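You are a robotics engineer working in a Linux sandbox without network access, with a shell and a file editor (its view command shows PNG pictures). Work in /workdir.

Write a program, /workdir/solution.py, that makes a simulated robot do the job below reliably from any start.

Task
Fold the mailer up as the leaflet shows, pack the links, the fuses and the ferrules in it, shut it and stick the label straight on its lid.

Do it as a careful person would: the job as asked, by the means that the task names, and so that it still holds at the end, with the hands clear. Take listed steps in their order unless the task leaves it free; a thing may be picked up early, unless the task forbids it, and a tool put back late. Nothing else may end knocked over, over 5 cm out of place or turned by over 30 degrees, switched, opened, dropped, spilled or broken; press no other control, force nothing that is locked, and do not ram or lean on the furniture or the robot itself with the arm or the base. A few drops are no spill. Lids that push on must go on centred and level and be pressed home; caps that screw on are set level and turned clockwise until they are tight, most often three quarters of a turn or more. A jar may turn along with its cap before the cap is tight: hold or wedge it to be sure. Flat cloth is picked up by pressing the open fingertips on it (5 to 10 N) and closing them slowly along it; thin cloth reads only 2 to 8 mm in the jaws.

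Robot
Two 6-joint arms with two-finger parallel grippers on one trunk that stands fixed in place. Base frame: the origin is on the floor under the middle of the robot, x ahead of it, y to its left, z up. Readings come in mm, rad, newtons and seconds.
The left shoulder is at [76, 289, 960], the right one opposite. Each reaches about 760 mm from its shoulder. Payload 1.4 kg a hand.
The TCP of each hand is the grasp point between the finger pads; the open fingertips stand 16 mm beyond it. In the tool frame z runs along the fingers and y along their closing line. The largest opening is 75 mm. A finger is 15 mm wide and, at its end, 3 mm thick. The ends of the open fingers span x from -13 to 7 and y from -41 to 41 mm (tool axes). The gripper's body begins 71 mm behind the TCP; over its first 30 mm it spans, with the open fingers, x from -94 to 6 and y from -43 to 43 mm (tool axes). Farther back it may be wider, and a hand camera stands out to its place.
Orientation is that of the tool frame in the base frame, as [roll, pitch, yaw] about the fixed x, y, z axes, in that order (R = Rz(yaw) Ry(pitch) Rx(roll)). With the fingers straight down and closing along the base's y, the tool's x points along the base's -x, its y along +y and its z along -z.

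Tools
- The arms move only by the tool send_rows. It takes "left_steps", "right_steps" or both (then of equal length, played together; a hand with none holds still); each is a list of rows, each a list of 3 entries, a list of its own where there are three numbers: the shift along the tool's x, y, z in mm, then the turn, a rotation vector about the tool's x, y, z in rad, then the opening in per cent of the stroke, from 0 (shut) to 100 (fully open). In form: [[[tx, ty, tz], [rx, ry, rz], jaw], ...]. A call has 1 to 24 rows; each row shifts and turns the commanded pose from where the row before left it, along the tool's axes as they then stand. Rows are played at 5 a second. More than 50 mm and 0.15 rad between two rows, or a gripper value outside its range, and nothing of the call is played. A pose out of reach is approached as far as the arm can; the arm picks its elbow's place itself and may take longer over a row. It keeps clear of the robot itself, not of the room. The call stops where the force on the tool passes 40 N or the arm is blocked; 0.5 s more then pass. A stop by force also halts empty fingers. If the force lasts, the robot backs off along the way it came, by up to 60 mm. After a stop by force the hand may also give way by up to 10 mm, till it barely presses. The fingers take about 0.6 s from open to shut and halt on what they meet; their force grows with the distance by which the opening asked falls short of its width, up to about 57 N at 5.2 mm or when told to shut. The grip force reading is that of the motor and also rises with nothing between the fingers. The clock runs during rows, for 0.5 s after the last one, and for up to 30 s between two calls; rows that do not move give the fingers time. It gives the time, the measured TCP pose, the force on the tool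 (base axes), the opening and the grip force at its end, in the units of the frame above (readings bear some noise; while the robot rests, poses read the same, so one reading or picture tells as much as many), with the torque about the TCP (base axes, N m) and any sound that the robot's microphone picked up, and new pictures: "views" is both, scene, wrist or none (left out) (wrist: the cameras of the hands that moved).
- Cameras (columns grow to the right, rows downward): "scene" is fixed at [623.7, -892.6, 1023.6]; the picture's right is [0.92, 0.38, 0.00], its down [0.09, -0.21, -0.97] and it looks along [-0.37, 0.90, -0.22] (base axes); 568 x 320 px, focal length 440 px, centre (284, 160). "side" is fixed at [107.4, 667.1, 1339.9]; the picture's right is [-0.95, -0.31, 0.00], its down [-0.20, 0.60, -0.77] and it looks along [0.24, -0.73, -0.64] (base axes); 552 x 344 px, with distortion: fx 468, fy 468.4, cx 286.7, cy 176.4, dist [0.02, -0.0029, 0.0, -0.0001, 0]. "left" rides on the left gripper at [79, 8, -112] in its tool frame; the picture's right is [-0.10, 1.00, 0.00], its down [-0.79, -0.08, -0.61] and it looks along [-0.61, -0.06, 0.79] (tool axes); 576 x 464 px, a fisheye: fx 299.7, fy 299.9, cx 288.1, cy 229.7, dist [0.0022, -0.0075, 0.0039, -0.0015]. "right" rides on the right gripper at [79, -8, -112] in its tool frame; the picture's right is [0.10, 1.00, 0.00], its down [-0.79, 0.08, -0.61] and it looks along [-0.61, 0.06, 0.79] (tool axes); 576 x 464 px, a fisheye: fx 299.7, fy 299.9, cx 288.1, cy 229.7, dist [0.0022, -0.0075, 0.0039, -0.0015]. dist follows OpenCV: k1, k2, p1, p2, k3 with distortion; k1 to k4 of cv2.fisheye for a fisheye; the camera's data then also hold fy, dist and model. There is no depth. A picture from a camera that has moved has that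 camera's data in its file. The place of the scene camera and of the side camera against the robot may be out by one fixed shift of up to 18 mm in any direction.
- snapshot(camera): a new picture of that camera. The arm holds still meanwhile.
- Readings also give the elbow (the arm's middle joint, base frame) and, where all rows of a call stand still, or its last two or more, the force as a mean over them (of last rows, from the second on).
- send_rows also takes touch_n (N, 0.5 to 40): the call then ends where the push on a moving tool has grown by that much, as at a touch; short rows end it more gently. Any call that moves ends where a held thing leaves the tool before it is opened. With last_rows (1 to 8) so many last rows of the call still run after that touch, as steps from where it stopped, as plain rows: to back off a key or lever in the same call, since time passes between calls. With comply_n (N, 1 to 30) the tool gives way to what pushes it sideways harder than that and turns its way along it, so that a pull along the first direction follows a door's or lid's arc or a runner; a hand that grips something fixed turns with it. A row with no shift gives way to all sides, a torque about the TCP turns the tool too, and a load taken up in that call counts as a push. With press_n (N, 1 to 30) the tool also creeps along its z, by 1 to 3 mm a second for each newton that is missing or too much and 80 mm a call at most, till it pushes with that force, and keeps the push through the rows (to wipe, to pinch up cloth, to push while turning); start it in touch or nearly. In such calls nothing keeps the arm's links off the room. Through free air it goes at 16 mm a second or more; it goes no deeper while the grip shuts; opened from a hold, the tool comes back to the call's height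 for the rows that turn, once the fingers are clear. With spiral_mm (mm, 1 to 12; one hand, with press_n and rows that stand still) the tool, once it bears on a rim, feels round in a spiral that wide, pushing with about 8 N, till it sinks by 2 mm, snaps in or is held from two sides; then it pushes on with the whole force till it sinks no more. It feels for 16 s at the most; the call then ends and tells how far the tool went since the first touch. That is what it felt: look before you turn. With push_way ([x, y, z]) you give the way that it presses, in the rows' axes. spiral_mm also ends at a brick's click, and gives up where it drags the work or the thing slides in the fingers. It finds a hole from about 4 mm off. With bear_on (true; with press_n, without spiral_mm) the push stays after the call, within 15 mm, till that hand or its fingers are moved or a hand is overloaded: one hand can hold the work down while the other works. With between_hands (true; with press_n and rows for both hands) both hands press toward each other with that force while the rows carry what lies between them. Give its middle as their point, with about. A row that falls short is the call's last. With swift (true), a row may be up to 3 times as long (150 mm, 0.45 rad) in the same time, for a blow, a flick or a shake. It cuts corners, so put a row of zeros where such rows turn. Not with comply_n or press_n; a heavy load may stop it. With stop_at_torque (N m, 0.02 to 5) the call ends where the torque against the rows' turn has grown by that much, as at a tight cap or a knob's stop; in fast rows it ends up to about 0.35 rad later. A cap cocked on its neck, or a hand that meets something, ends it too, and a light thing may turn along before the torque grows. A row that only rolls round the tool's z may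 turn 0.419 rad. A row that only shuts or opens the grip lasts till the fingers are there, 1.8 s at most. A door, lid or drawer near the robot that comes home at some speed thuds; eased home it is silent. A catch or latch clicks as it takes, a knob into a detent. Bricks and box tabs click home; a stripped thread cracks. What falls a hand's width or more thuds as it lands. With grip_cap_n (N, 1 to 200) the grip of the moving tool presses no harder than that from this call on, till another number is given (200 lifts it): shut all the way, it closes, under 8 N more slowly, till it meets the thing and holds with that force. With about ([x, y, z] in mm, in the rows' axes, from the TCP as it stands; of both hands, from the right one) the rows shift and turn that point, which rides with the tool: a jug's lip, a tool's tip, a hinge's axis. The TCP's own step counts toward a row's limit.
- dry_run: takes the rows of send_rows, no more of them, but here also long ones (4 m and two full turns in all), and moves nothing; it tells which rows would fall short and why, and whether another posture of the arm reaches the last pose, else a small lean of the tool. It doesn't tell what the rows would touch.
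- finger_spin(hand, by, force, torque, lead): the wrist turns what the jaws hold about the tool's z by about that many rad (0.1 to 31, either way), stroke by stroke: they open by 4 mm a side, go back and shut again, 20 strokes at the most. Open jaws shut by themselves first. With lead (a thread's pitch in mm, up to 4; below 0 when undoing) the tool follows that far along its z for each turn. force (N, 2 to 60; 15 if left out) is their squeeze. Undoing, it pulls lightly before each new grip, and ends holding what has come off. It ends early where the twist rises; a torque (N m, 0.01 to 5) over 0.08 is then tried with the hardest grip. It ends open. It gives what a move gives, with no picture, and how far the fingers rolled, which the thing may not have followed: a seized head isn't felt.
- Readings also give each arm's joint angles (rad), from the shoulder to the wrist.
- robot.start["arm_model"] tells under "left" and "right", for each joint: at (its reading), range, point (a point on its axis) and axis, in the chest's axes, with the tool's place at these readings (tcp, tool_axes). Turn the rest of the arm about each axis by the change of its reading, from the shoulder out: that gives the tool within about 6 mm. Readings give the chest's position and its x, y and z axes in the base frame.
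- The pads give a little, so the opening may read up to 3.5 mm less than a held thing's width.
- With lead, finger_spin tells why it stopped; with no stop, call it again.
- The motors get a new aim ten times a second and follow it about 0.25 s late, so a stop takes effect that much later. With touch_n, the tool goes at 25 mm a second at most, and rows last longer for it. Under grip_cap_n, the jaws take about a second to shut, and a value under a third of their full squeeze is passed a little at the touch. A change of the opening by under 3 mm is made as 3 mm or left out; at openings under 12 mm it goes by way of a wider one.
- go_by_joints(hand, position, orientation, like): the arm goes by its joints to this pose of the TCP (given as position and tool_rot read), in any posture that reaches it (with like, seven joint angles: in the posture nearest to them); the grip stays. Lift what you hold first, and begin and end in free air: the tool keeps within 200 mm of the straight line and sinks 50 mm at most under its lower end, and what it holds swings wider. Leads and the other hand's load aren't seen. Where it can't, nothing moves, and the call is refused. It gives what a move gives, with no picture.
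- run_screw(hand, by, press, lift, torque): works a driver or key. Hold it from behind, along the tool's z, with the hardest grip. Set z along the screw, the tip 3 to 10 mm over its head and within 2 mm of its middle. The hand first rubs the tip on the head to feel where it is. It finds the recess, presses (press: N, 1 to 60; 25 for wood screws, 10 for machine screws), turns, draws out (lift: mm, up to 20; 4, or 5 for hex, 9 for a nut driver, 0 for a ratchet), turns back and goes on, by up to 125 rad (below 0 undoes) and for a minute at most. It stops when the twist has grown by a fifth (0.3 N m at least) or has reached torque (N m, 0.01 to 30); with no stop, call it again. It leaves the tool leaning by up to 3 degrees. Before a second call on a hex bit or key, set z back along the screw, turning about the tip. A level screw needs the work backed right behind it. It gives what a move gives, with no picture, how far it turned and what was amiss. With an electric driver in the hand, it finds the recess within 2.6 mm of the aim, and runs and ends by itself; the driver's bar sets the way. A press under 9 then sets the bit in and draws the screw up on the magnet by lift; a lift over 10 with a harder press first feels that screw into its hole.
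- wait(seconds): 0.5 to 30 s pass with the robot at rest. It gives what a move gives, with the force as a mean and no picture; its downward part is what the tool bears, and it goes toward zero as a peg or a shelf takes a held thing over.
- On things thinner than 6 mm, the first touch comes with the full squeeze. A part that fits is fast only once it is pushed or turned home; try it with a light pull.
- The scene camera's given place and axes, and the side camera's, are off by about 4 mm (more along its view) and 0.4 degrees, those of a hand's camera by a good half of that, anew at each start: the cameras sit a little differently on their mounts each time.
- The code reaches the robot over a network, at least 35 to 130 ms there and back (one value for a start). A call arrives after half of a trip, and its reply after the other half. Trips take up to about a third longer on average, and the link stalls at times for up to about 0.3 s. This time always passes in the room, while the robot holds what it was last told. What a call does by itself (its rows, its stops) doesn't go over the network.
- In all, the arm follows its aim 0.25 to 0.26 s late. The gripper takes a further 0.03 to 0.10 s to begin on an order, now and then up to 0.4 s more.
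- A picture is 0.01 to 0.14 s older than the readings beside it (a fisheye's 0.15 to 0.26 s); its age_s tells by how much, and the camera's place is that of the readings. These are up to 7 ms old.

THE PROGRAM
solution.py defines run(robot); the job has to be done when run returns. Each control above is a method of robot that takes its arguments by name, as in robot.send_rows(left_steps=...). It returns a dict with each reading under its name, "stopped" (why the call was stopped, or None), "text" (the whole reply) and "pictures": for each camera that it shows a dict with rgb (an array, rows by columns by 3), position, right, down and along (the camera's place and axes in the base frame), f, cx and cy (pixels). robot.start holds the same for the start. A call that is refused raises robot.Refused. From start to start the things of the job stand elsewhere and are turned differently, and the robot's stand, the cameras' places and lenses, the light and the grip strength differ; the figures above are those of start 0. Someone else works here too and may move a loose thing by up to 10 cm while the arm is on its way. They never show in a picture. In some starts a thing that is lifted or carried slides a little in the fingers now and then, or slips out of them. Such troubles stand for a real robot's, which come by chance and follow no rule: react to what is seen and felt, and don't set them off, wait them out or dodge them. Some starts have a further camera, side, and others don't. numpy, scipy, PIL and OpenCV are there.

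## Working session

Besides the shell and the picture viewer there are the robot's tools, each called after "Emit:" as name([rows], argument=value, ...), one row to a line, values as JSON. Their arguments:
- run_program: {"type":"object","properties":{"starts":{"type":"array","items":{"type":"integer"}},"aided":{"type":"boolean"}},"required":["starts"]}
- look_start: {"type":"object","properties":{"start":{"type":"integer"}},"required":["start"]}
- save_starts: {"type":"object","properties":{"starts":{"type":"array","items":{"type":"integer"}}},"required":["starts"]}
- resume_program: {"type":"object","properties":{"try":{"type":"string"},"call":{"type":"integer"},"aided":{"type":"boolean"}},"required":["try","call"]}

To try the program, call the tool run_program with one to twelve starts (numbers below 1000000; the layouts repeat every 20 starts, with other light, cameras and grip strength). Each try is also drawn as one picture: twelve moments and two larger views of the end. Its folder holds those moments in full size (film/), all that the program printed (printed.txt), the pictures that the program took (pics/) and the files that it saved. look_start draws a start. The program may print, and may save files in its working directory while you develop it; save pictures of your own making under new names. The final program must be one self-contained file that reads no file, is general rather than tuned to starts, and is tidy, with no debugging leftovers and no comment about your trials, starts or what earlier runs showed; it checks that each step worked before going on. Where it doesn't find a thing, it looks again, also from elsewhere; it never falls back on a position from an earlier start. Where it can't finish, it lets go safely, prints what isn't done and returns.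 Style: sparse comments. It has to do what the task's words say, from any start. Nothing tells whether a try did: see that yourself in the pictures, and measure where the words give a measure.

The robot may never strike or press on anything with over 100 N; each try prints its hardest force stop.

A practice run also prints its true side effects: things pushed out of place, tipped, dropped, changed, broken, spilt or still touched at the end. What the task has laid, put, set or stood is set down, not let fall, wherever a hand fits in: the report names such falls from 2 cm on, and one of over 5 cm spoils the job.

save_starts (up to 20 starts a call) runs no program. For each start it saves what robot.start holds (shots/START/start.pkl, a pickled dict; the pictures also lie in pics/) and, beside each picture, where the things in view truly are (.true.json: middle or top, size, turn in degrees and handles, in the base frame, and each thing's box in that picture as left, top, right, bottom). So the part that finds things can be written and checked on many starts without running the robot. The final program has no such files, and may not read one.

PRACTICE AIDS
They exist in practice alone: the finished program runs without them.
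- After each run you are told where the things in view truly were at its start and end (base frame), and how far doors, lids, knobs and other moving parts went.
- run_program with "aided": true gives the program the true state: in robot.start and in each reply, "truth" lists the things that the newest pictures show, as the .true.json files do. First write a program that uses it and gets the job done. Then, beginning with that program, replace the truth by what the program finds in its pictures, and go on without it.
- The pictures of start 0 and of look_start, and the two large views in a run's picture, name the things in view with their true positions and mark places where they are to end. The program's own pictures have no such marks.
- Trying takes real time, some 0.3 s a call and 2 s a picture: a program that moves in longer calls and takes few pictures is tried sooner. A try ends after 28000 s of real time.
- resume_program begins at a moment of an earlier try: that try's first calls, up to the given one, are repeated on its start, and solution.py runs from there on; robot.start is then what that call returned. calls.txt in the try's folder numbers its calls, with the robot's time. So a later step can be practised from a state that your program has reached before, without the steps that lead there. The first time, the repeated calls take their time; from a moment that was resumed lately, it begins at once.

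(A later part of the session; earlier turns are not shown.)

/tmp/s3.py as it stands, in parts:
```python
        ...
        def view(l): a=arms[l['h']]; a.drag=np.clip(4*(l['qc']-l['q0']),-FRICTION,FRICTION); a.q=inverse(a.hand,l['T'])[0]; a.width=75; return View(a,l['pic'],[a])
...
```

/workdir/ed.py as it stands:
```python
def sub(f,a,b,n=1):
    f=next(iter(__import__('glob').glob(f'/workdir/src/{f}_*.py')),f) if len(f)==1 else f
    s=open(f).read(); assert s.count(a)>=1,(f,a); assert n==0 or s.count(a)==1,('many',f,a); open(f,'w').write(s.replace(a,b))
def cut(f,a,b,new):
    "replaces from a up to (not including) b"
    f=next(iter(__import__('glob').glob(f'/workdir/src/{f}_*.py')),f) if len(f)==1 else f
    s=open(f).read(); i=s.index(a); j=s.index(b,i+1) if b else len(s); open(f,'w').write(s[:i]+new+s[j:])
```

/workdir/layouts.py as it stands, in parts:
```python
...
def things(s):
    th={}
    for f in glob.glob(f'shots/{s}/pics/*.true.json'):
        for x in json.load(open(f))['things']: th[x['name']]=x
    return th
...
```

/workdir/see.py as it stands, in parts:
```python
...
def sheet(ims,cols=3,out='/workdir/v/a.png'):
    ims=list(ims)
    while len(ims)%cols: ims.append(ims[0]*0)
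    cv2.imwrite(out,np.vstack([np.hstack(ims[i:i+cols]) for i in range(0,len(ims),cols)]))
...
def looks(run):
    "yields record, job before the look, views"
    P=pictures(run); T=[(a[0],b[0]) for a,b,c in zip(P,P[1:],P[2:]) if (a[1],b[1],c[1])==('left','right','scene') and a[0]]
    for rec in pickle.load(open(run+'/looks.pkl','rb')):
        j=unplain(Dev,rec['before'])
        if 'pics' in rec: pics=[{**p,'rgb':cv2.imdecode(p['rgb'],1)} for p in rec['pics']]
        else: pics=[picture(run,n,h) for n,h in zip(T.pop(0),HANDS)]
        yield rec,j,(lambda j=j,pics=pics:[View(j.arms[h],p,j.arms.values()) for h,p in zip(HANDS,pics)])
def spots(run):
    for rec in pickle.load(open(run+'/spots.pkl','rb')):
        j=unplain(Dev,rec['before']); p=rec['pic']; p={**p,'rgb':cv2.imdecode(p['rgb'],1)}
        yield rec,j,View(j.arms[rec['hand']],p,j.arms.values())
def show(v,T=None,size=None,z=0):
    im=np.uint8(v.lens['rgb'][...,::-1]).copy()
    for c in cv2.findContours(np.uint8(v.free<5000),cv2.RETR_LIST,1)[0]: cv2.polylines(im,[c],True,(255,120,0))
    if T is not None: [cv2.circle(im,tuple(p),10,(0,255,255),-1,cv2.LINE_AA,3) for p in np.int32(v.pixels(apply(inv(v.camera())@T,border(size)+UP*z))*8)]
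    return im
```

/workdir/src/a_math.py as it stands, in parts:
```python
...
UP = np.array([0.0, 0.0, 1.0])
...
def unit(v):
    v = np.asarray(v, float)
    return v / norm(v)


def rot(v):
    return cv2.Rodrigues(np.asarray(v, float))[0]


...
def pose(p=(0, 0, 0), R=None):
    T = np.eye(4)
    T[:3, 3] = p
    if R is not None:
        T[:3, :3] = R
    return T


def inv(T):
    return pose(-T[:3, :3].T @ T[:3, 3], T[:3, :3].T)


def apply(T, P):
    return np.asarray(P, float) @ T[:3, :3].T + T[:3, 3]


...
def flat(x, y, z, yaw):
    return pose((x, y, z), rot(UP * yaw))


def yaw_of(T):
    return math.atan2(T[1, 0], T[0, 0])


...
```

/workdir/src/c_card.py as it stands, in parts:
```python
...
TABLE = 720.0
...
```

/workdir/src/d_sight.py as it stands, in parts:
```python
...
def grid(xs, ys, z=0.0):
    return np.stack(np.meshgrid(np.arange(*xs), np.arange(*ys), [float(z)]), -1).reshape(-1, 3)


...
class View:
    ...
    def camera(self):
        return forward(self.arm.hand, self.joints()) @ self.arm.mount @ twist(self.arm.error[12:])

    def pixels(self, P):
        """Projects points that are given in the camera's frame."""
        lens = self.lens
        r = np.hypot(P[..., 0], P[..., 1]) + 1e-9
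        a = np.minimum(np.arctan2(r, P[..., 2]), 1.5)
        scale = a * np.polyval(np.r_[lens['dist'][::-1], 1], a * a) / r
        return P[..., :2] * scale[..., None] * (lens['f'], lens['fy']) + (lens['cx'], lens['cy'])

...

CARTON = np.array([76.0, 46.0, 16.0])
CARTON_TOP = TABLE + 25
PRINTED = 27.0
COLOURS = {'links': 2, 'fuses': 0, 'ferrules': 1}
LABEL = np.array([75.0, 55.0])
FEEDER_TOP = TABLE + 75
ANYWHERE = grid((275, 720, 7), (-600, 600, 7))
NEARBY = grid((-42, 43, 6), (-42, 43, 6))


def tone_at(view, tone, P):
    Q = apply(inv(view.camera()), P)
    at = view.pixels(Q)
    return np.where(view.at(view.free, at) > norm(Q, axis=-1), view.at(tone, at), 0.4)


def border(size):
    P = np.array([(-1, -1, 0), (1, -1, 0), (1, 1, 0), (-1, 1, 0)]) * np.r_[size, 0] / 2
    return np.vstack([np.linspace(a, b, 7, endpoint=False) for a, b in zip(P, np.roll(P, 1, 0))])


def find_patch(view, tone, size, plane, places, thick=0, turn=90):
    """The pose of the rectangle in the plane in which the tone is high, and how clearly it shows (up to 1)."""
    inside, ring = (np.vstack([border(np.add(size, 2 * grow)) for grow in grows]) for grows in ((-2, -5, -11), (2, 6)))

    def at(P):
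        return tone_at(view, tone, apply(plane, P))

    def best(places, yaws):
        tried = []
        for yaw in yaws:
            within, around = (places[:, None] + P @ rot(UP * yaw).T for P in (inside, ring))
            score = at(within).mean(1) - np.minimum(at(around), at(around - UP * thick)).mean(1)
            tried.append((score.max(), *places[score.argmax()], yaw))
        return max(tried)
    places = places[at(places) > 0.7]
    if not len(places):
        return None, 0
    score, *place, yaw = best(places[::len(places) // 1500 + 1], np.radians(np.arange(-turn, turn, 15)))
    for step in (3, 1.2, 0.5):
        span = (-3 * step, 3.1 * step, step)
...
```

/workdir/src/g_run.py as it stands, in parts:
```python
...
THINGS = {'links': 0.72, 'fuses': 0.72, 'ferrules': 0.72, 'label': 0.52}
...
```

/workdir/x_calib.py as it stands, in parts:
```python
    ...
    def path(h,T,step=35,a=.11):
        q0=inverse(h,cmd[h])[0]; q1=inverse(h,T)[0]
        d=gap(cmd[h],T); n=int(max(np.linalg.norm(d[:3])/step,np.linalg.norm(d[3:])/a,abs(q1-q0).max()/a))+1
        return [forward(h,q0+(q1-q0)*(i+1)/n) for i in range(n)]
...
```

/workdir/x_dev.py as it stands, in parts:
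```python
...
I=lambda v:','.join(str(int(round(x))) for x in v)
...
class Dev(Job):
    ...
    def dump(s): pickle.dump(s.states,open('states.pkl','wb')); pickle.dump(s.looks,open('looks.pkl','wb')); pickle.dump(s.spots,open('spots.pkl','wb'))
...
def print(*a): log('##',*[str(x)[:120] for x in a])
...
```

View /workdir/v/a.png

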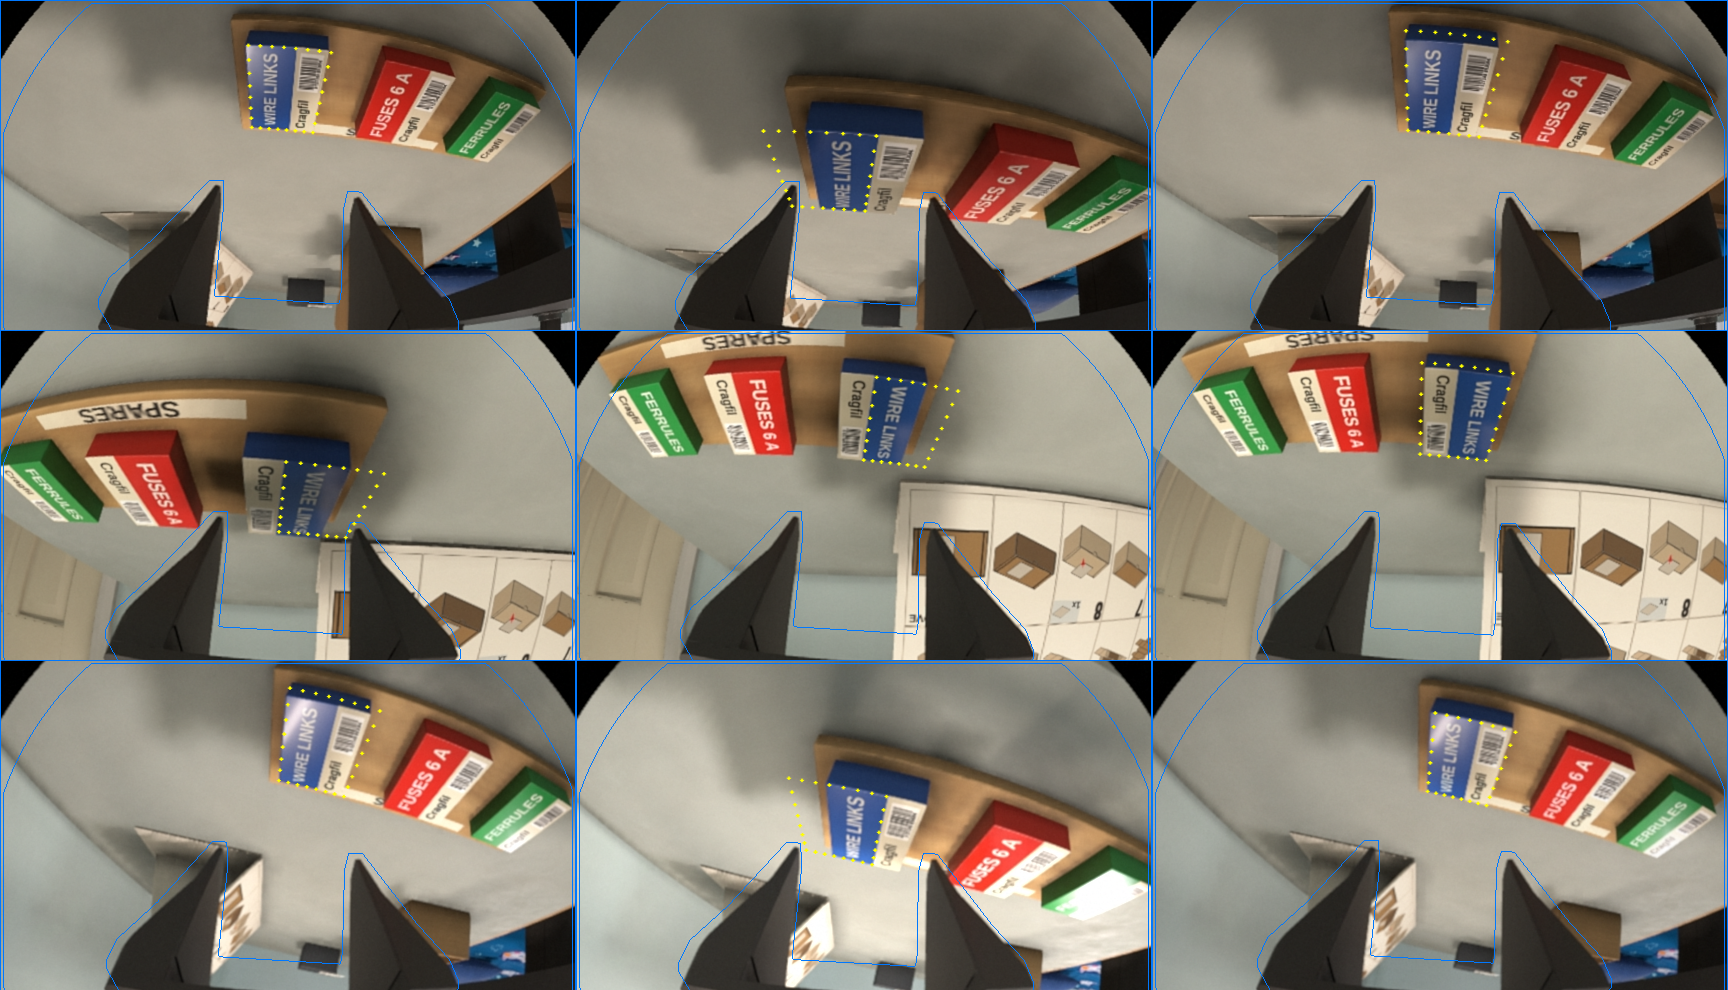

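```bash
cd /workdir; cat t.py; ls shots; ls shots/0 shots/0/pics
```

```text
from see import *
ims=[]
for run,ks in (('112_start28',(0,1,2)),('112_start29',(1,5,0)),('112_start37',(0,1,2))):
    S=list(spots('runs/'+run))
    for k in ks:
        rec,j,v=S[k]; pl,sc=find_thing(v,rec['name']); print(round(sc,2),end=' ')
        ims.append(show(v,pl,CARTON[:2],8)[:330])
sheet(ims)
0
1
10
11
12
13
14
15
16
17
18
19
2
3
4
5
6
7
8
9
shots/0:
pics
start.pkl

shots/0/pics:
000_left.json
000_left.png
000_left.true.json
000_right.json
000_right.png
000_right.true.json
000_scene.json
000_scene.png
000_scene.true.json
000_side.json
000_side.png
000_side.true.json
```

```bash
cd /workdir; cp -r src old/src_112; cat > e1.py <<'EOF'
from ed import *
cut('d','CARTON = np.array',None,'''CARTON = np.array([76.0, 46.0, 16.0])
BOARD = TABLE + 9
PRINTED = 27.0
COLOURS = {'links': 2, 'fuses': 0, 'ferrules': 1}
LABEL = np.array([75.0, 55.0])
FEEDER_TOP = TABLE + 75
ANYWHERE = grid((275, 720, 7), (-600, 600, 7))
NEARBY = grid((-42, 43, 6), (-42, 43, 6))
OUTWARD = np.repeat([(-1, 0, 0), (0, -1, 0), (1, 0, 0), (0, 1, 0)], 7, 0)


def tone_at(view, tone, P):
    Q = apply(inv(view.camera()), P)
    at = view.pixels(Q)
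    return np.where(view.at(view.free, at) > norm(Q, axis=-1), view.at(tone, at), 0.5)


def border(size, *grows):
    """Points round a rectangle, at given distances outside it."""
    P = OUTWARD + np.cross(UP, OUTWARD) * np.tile(np.linspace(-0.86, 0.86, 7), 4)[:, None]
    return np.vstack([P * (size[0] / 2 + grow, size[1] / 2 + grow, 0) for grow in grows])


def best_fit(view, pattern, frame, shifts, turns):
    """A pattern lists tones and the points where they should be high; gives the pose that suits it best, and how well."""
    tried = []
    for turn in np.radians(turns):
        score = sum(tone_at(view, tone, apply(frame, shifts[:, None] + P @ rot(UP * turn).T)).mean(1) for tone, P in pattern)
        tried.append((score.max() - len(pattern) + 1, *shifts[score.argmax()], turn))
    score, *place = max(tried)
    return frame @ flat(*place), score


def polish(view, pattern, frame):
    for step in (3, 1.2, 0.5):
        span = (-3 * step, 3.1 * step, step)
        frame, score = best_fit(view, pattern, frame, grid(span, span), np.arange(*span))
    return frame, score


def find_patch(view, tone, size, plane, places, turn=90):
    """The pose of the rectangle in the plane in which the tone is high, and how clearly it shows (up to 1)."""
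    pattern = (tone, border(size, -2, -5, -11)), (1 - tone, border(size, 2, 6))
    places = places[tone_at(view, tone, apply(plane, places)) > 0.7]
    if not len(places):
        return None, 0
    return polish(view, pattern, best_fit(view, pattern, plane, places[::len(places) // 1500 + 1], np.arange(-turn, turn, 15))[0])


def without_print(view, tone):
    size = 2 * int(np.clip(700 / (view.camera()[2, 3] - BOARD - CARTON[2]), 3, 8)) + 1
    return cv2.GaussianBlur(cv2.morphologyEx(tone.astype(np.float32), cv2.MORPH_CLOSE, np.ones((size, size))), (0, 0), 1)


def colour_tone(view, name):
    own, others = view.rgb[..., COLOURS[name]], np.delete(view.rgb, COLOURS[name], 2).max(2)
    return without_print(view, np.clip(((own - others) / (own + others + 15) - (0.22 if name == 'fuses' else 0.04)) / 0.12, 0, 1))


def fit_carton(view, own, carton):
    """A carton has its own colour but for a white strip along one side of its top; also tells if wood lies round it."""
    wood = np.clip((view.brown - 0.05) / 0.06, 0, 1) * (1 - own)
    plain, half = 1 - own - wood, UP * CARTON[2] / 2
    rim = border(CARTON, 0)
    rays = apply(inv(carton), view.camera()[:3, 3]) - rim
    facing = np.sum(rays * OUTWARD, 1) / norm(rays, axis=1)
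    coloured = np.vstack([border((CARTON[0], PRINTED), -2, -5) + half + (0, (PRINTED - CARTON[1]) / 2, 0)]
                         + [rim[facing > 0.15] + half * k for k in (-0.7, 0, 0.7)])
    strip = border((CARTON[0], CARTON[1] - PRINTED), -3) + half + (0, PRINTED / 2, 0)
    around = border(CARTON, 2, 5) - half * np.tile(np.sign(facing), 2)[:, None]
    carton, score = polish(view, ((own + 0.25 * plain, coloured), (0.6 + 0.4 * plain, strip), (wood + 0.85 * plain, around)), carton)
    return carton, score, tone_at(view, wood, apply(carton, around)).mean() > 0.35


def find_carton(view, name, before=None):
    """Looks on the board's level, and on the table's where no board shows round the carton."""
    own = colour_tone(view, name)
    places = ANYWHERE if before is None else ANYWHERE[norm(ANYWHERE[:, :2] - before[:2, 3], axis=1) < 125]
    for ground in (BOARD, TABLE):
        patch = find_patch(view, own, (CARTON[0], PRINTED), pose(UP * (ground + CARTON[2])), places)[0]
        if patch is None:
            return None, 0
        guesses = [patch @ flat(0, 0, 0, turn) @ pose(((0, CARTON[1] - PRINTED, -CARTON[2]) / np.array(2.0))) for turn in (0, math.pi)]
        if before is not None:
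            guesses.append(flat(*before[:2, 3], ground + CARTON[2] / 2, yaw_of(before)))
        carton, score, on_wood = max((fit_carton(view, own, guess) for guess in guesses), key=lambda fit: fit[1])
        if on_wood:
            break
    return carton, score


def find_label(view, near=None):
    """Looks on the feeder's level, or near a given pose and in its plane."""
    white = view.rgb.min(2)
    if near is None:
        where, dull, bright = (pose(UP * FEEDER_TOP), ANYWHERE), 0.4 * np.percentile(white, 99.7), 0.8 * np.percentile(white, 99.7)
    else:
        where, seen = (near, NEARBY, 45), tone_at(view, white, apply(near, NEARBY * (0.6, 0.4, 0)))
        dull, bright = np.percentile(seen, 85) * np.array([0.6, 0.85])
    return find_patch(view, without_print(view, np.clip((white - dull) / (bright - dull), 0, 1)), LABEL, *where)


def find_thing(view, name, before=None):
    return find_label(view) if name == 'label' else find_carton(view, name, before)
''')
EOF
python3 e1.py
cat > t.py <<'EOF'
from see import *
for run in sorted(glob.glob('runs/1[01]*')):
    if not os.path.exists(run+'/spots.pkl'): continue
    out=[]
    for k,(rec,j,v) in enumerate(spots(run)):
        n=rec['name']
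        if n not in THINGS or k>13 or getattr(j,'gauge',None) is None: continue
        t=rec['true']; t0=time.time(); pl,sc=find_thing(v,n,j.things[n]); t0=time.time()-t0
        h=v.camera()[2,3]-745
        out.append(f"{n[:2]}{h:.0f}:"+('None' if pl is None else I(np.r_[pl[:3,3]-apply(j.gauge,t['centre']),(math.degrees(yaw_of(pl)-yaw_of(j.gauge))-t['yaw']+90*(n=='label')+90)%180-90])+f'({sc:.2f})'))
    if out: print(run[5:],*out,f'{t0:.1f}s')
EOF
./r t.py
```

```text
106_start3 li132:-6,-2,0,1(0.89) li78:-6,-1,0,1(0.88) li132:None li308:None li133:-9,3,6,-3(0.21) li306:-6,-6,6,-2(0.54) li135:-9,3,6,-2(0.23) li308:-8,-10,6,-1(0.54) li134:-9,3,6,-2(0.21) li307:-8,-9,6,-2(0.54) li135:-9,4,6,-3(0.22) li311:-5,-7,6,-1(0.56) li133:-8,4,6,-4(0.23) li305:-6,-7,6,-1(0.55) 0.2s
106_start6 li133:1,-5,0,-14(0.03) li302:13,29,-9,1(0.63) li134:5,1,0,-3(0.49) li302:13,29,-9,0(0.63) li131:5,2,0,-2(0.45) li298:13,29,-9,0(0.63) li133:5,2,0,-1(0.45) li301:13,29,-9,1(0.62) li133:5,1,0,0(0.43) li301:13,29,-9,0(0.63) li130:6,1,0,-1(0.64) li304:14,30,-9,0(0.63) li132:5,1,0,-2(0.51) li304:13,28,-9,0(0.63) 0.3s
108_start6 li129:5,2,0,1(0.88) li76:4,2,0,0(0.87) li131:2,3,0,0(0.86) li132:6,2,0,0(0.89) li76:3,2,0,0(0.87) fu129:6,1,0,1(0.92) fu75:6,3,0,1(0.89) fu131:4,2,0,1(0.88) fu131:7,1,0,1(0.92) fu75:5,2,0,1(0.89) fu130:5,2,0,0(0.89) fu131:4,1,0,2(0.90) fu75:5,2,0,1(0.87) fe131:6,-1,0,1(0.90) 0.1s
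109_start6 la229:1,5,0,0(0.88) la174:0,5,0,-2(0.80) 0.2s
110_start21 la229:0,2,0,0(0.85) la177:0,3,0,-1(0.76) 0.1s
110_start42 la223:-1,0,0,0(0.84) la172:-1,-2,0,-2(0.77) 0.1s
110_start69 la212:1,2,0,0(0.82) la167:-1,3,0,-1(0.77) 0.1s
111_start24 la212:-10,3,0,3(0.83) la164:-12,1,0,0(0.82) 0.1s
112_start22 li129:-5,-4,0,0(0.83) li73:-6,-4,0,1(0.84) li130:-5,-3,0,1(0.86) li129:-6,-3,0,1(0.84) li71:-8,-4,0,0(0.79) fu129:-3,-6,0,0(0.88) fu72:-10,-6,0,0(0.74) fu130:-5,-6,0,0(0.88) fu129:-8,-5,0,0(0.86) fu73:-8,-8,0,0(0.80) fe129:-4,-7,0,0(0.90) fe74:-7,-7,0,0(0.89) 0.2s
112_start28 li133:2,0,0,1(0.79) li65:3,0,0,3(0.72) li120:3,2,0,1(0.80) li134:3,1,0,2(0.83) li74:3,0,0,2(0.72) li131:3,0,0,1(0.81) li135:3,-1,0,1(0.82) li72:2,0,0,3(0.74) li130:3,4,0,2(0.83) li131:3,1,0,1(0.81) li75:2,1,0,3(0.73) li130:3,4,0,3(0.84) li133:3,0,0,1(0.80) li76:3,0,0,2(0.72) 0.2s
112_start29 li133:-2,2,0,0(0.83) li75:-4,0,0,-1(0.80) li131:-4,0,0,0(0.83) li130:-2,0,0,0(0.84) li76:-3,1,0,0(0.82) li130:-4,1,0,0(0.82) li126:-2,1,0,0(0.87) li128:-1,1,0,0(0.86) li126:-1,1,0,-2(0.82) li129:-1,1,0,0(0.86) li129:-3,1,0,0(0.84) li119:-2,1,0,0(0.86) li130:-2,1,0,-1(0.85) li126:-2,1,0,0(0.86) 0.1s
112_start37 li134:-4,-9,0,-1(0.73) li74:-7,-10,0,1(0.70) li129:-4,-7,0,-1(0.76) li119:-3,-10,0,0(0.72) li78:-5,-10,0,0(0.76) li132:-3,-5,0,-1(0.79) li117:-3,-9,0,0(0.72) li308:-7,-5,0,6(0.12) li303:-4,-1,0,0(0.74) li137:-4,-9,0,-2(0.74) li76:-4,-9,0,1(0.77) li128:-4,-8,0,0(0.76) li132:-4,-10,0,-1(0.74) li122:-6,-9,0,0(0.76) 0.1s
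```

```bash
cd /workdir; cat > t2.py <<'EOF'
from see import *
ims=[]
for run,ks in (('106_start3',(2,4,5)),('106_start6',(0,1,2)),('112_start37',(0,1,7))):
    S=list(spots('runs/'+run))
    for k in ks:
        rec,j,v=S[k]; pl,sc=find_thing(v,rec['name'],j.things[rec['name']]); print(round(sc,2),rec['true']['centre'],rec['true']['tilt'],j.things[rec['name']][:3,3])
        ims.append(show(v,pl,CARTON[:2],8)[:330])
sheet(ims)
EOF
sed -i 's/border(size)+UP\*z/border(size,0)+UP*z/' see.py; ./r t2.py
```

```text
0 [396.0, -6.0, 731.0] 0 [ 497.4 -177.1  737. ]
0.21 [398.0, -3.0, 731.0] 0 [385.1 -10.5 737. ]
0.54 [398.0, -3.0, 731.0] 0 [385.1 -10.5 737. ]
0.03 [500.0, -118.0, 737.0] 0 [ 504.2 -131.5  737. ]
0.63 [500.0, -118.0, 737.0] 0 [ 504.2 -131.5  737. ]
0.49 [500.0, -118.0, 737.0] 0 [ 508.  -117.8  737. ]
0.73 [594.0, -335.0, 737.0] 0 [ 599.  -332.8  737. ]
0.7 [594.0, -335.0, 737.0] 0 [ 595.2 -342.8  737. ]
0.12 [594.0, -335.0, 737.0] 0 [ 597.  -328.5  728. ]
```

View /workdir/v/a.png

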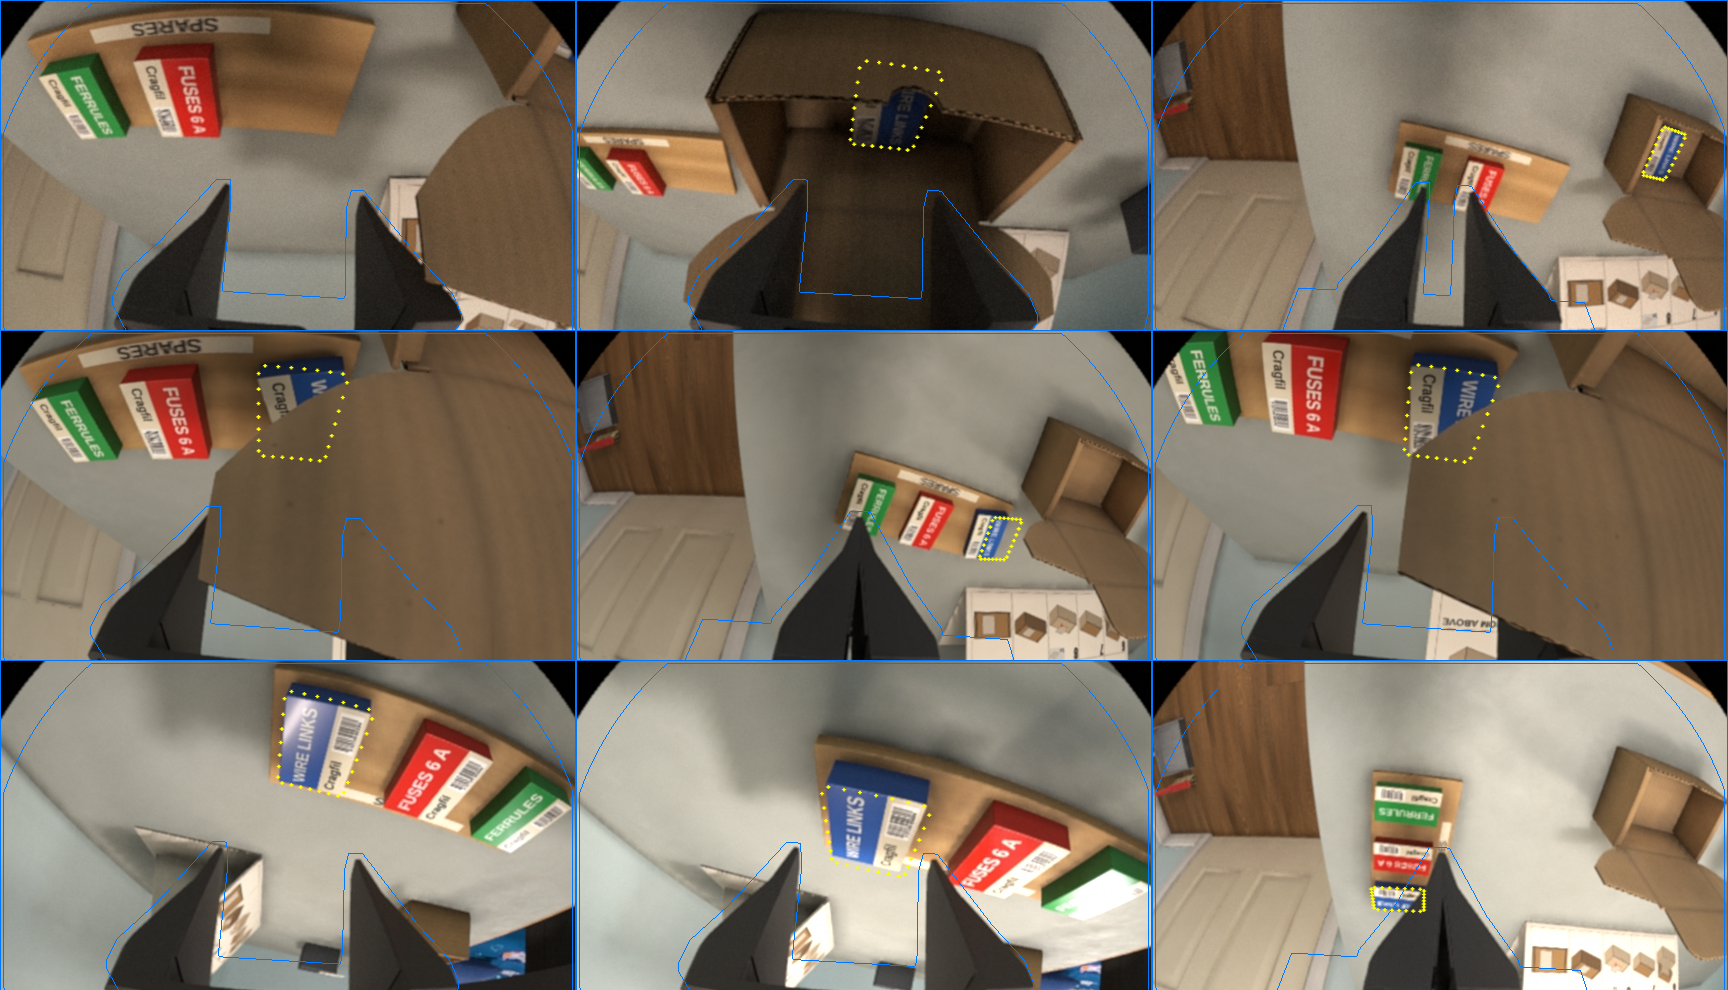

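```bash
cd /workdir; cat > t2.py <<'EOF'
from see import *
S=list(spots('runs/106_start6')); rec,j,v=S[1]
own=colour_tone(v,'links')
for ground in (BOARD,TABLE):
    patch,s=find_patch(v, own, (CARTON[0], PRINTED), pose(UP * (ground + CARTON[2])), ANYWHERE); print(patch[:3,3],s)
    for turn in (0,math.pi):
        c,s,w=fit_carton(v,own,patch @ flat(0, 0, 0, turn) @ pose(((0, CARTON[1] - PRINTED, -CARTON[2]) / np.array(2.0)))); print(c[:3,3],round(s,2),w)
wood = np.clip((v.brown - 0.05) / 0.06, 0, 1) * (1 - own)
a=np.uint8(np.dstack([own,0*own,wood])*255); b=show(v,c,CARTON[:2],8)
sheet([cv2.resize(x[120:260,300:500],None,fx=4,fy=4) for x in (a,b)],2)
EOF
./r t2.py
```

```text
[ 505.3 -110.   745. ] 0.71260846
[507.  -97.4 737. ] 0.62 False
[ 508.9 -118.6  737. ] 0.61 True
[ 515.3 -103.5  736. ] 0.6530452
[513.8 -91.1 728. ] 0.63 False
[ 514.8 -112.6  728. ] 0.6 True
```

View /workdir/v/a.png

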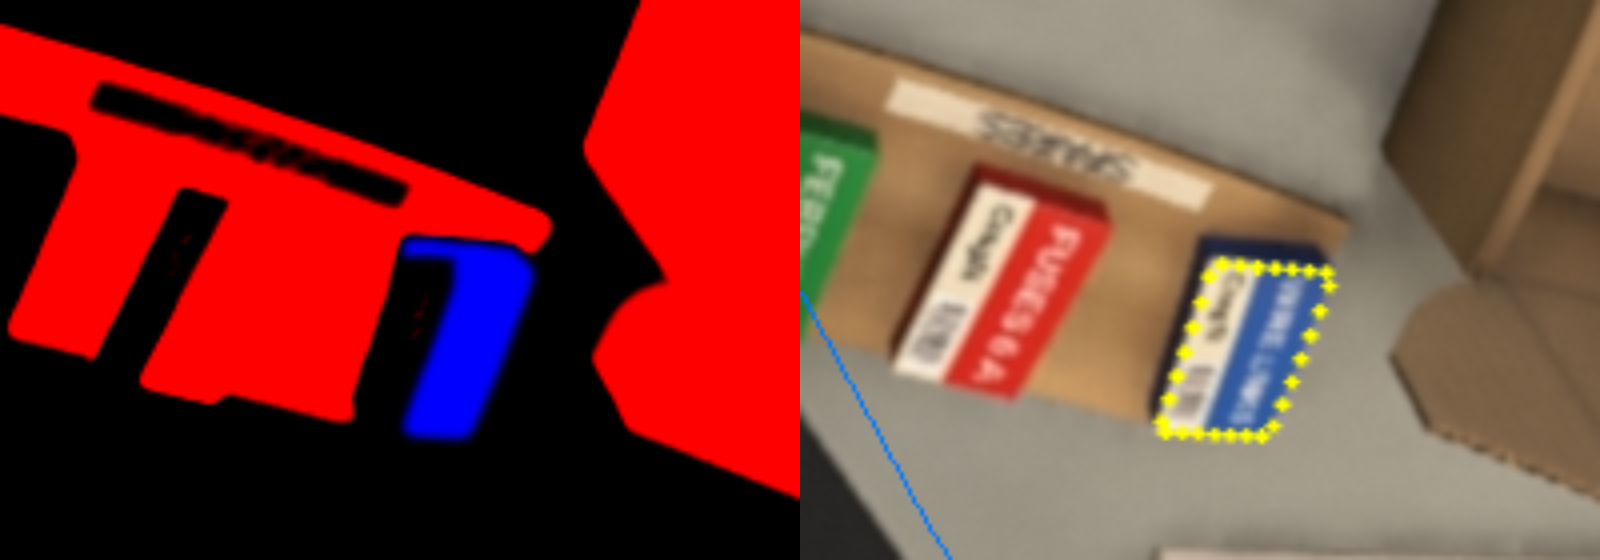

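```bash
cd /workdir; cat > e1.py <<'EOF'
from ed import *
cut('d','def fit_carton','def find_label','''def fit_carton(view, tones, carton):
    """A carton has its own colour but for a strip of black print along its top; also tells if wood lies round it."""
    own, wood, plain, printed = tones
    rim, half = border(CARTON, 0), UP * CARTON[2] / 2
    rays = apply(inv(carton), view.camera()[:3, 3]) - rim
    facing = np.sum(rays * OUTWARD, 1) / norm(rays, axis=1)
    coloured = np.vstack([border((CARTON[0], PRINTED), -2, -5) + half + (0, (PRINTED - CARTON[1]) / 2, 0)]
                         + [rim[facing > 0.25] + half * k for k in (-0.7, 0, 0.7)])
    strip = border((CARTON[0], CARTON[1] - PRINTED), -3, -7) + half + (0, PRINTED / 2, 0)
    around = border(CARTON, 2, 5) - half * np.tile(np.sign(facing), 2)[:, None]
    pattern = (own + 0.25 * plain, coloured), (0.5 + 0.25 * plain * (1 + printed), strip), (wood + 0.85 * plain, around)
    carton, score = polish(view, pattern, carton)
    return carton, score, tone_at(view, wood, apply(carton, around)).mean() > 0.3


def find_carton(view, name, before=None):
    """Looks on the board's level, and on the table's where no board shows round the carton."""
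    own = colour_tone(view, name)
    wood = np.clip((view.brown - 0.05) / 0.06, 0, 1) * (1 - own)
    printed = without_print(view, np.clip(5 - 5.5 * view.light / (without_print(view, view.light) + 1), 0, 1))
    tones = own, wood, 1 - own - wood, printed
    places = ANYWHERE if before is None else ANYWHERE[norm(ANYWHERE[:, :2] - before[:2, 3], axis=1) < 125]
    for ground in (BOARD, TABLE):
        patch = find_patch(view, own, (CARTON[0], PRINTED), pose(UP * (ground + CARTON[2])), places)[0]
        if patch is None:
            return None, 0
        guesses = [patch @ flat(0, 0, 0, turn) @ pose((0, (CARTON[1] - PRINTED) / 2, -CARTON[2] / 2)) for turn in (0, math.pi)]
        if before is not None:
            guesses.append(flat(*before[:2, 3], ground + CARTON[2] / 2, yaw_of(before)))
        carton, score, on_wood = max((fit_carton(view, tones, guess) for guess in guesses), key=lambda fit: fit[1])
        if on_wood:
            break
    return carton, score


''')
EOF
python3 e1.py; ./r t.py | cut -c1-420
cat > t2.py <<'EOF'
from see import *
R=[]
for run in sorted(glob.glob('runs/112*')+glob.glob('runs/106*')):
    for k,(rec,j,vs) in enumerate(looks(run)):
        if k%2: continue
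        v=vs()[1]
        for n in COLOURS:
            t=rec['true'][n]
            if t['centre'][2]!=737: continue
            pl,sc=find_thing(v,n)
            if pl is None: continue
            e=pl[:3,3]-apply(j.gauge,t['centre']); d=v.camera()[:3,3]-pl[:3,3]
            R.append((sc,norm(e[:2]),e[2],unit(d)[2],norm(d),run,k,n))
pickle.dump(R,open('w/R.pkl','wb'))
A=np.array([r[:5] for r in R])
for lo,hi in ((.8,1),(.7,.8),(.6,.7),(.5,.6),(.4,.5),(0,.4)):
    m=(A[:,0]>=lo)&(A[:,0]<hi); print(lo,m.sum(),'err>15:',(A[m,1]>15).sum(),'>40:',(A[m,1]>40).sum(),'table',(A[m,2]<-4).sum())
for r in R:
    if r[0]>.6 and (r[1]>15 or r[2]<-4): print(np.round(r[:5],2),r[5][5:],*r[6:])
EOF
./r t2.py | cut -c1-100 | head -50
```

```text
106_start3 li132:-6,-1,0,0(0.72) li78:-6,-1,0,2(0.74) li132:None li308:None li133:-9,3,6,-3(0.14) li306:-7,-6,6,0(0.51) li135:-9,3,6,-1(0.16) li308:-9,-10,6,0(0.51) li134:-9,3,6,-2(0.14) li307:-9,-9,6,-1(0.50) li135:-9,3,6,0(0.14) li311:-6,-6,6,0(0.51) li133:-8,4,6,-4(0.15) li305:-7,-6,6,1(0.50) 0.1s
106_start6 li133:1,-6,0,-15(-0.07) li302:8,2,0,0(0.50) li134:6,1,0,-3(0.37) li302:8,2,0,0(0.52) li131:5,2,0,-2(0.32) li298:8,2,0,0(0.53) li133:5,2,0,-1(0.32) li301:8,2,0,0(0.52) li133:4,1,0,-1(0.30) li301:8,2,0,0(0.51) li130:6,1,0,-2(0.48) li304:8,3,0,0(0.51) li132:5,1,0,-3(0.40) li304:8,1,0,0(0.50) 0.2s
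108_start6 li129:6,2,0,0(0.72) li76:4,2,0,0(0.74) li131:2,3,0,0(0.69) li132:6,2,0,0(0.72) li76:3,3,0,0(0.74) fu129:6,2,0,1(0.75) fu75:6,3,0,0(0.76) fu131:4,2,0,0(0.71) fu131:8,2,0,1(0.75) fu75:5,3,0,1(0.76) fu130:5,3,0,0(0.71) fu131:4,2,0,2(0.73) fu75:5,3,0,1(0.73) fe131:6,0,0,0(0.74) 0.2s
109_start6 la229:1,5,0,0(0.88) la174:0,5,0,-2(0.80) 0.1s
110_start21 la229:0,2,0,0(0.85) la177:0,3,0,-1(0.76) 0.1s
110_start42 la223:-1,0,0,0(0.84) la172:-1,-2,0,-2(0.77) 0.1s
110_start69 la212:1,2,0,0(0.82) la167:-1,3,0,-1(0.77) 0.1s
111_start24 la212:-10,3,0,3(0.83) la164:-12,1,0,0(0.82) 0.1s
112_start22 li129:-5,-4,0,0(0.68) li73:-6,-4,0,1(0.74) li130:-5,-2,0,-1(0.72) li129:-5,-3,0,0(0.70) li71:-8,-4,0,0(0.71) fu129:-3,-6,0,0(0.75) fu72:-10,-6,0,0(0.64) fu130:-5,-6,0,0(0.74) fu129:-8,-5,0,-1(0.71) fu73:-8,-8,0,1(0.71) fe129:-4,-7,0,-1(0.77) fe74:-7,-7,0,1(0.82) 0.2s
112_start28 li133:2,0,0,1(0.64) li65:2,0,0,3(0.61) li120:3,2,0,1(0.63) li134:3,-1,0,1(0.69) li74:2,0,0,3(0.62) li131:3,-1,0,1(0.67) li135:3,-2,0,0(0.69) li72:2,-1,0,2(0.62) li130:3,2,0,2(0.67) li131:3,0,0,1(0.69) li75:2,0,0,2(0.62) li130:3,2,0,2(0.69) li133:3,0,0,1(0.66) li76:2,0,0,3(0.61) 0.2s
112_start29 li133:-2,2,0,-1(0.66) li75:-4,0,0,-1(0.66) li131:-4,1,0,-2(0.66) li130:-2,1,0,-1(0.68) li76:-3,1,0,0(0.70) li130:-4,1,0,-1(0.65) li126:-2,1,0,0(0.70) li128:-1,1,0,-1(0.71) li126:-1,1,0,-2(0.66) li129:-1,2,0,-2(0.71) li129:-3,1,0,-1(0.68) li119:-2,1,0,-1(0.69) li130:-2,2,0,-1(0.70) li126:-2,1,0,-1(0.69) 0.2s
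112_start37 li134:-4,-10,0,-1(0.57) li74:-7,-10,0,1(0.59) li129:-4,-8,0,0(0.60) li119:-3,-10,0,0(0.55) li78:-6,-9,0,0(0.65) li132:-3,-7,0,-1(0.62) li117:-3,-9,0,0(0.55) li308:-7,-5,0,7(0.02) li303:-4,-2,0,1(0.61) li137:-3,-9,0,-1(0.58) li76:-4,-9,0,0(0.66) li128:-4,-9,0,1(0.58) li132:-4,-11,0,-1(0.57) li122:-6,-10,0,-1(0.58) 0.2s
0.8 0 err>15: 0 >40: 0 table 0
0.7 4 err>15: 0 >40: 0 table 0
0.6 21 err>15: 0 >40: 0 table 0
0.5 17 err>15: 0 >40: 0 table 0
0.4 10 err>15: 1 >40: 0 table 0
0 41 err>15: 24 >40: 4 table 6
```

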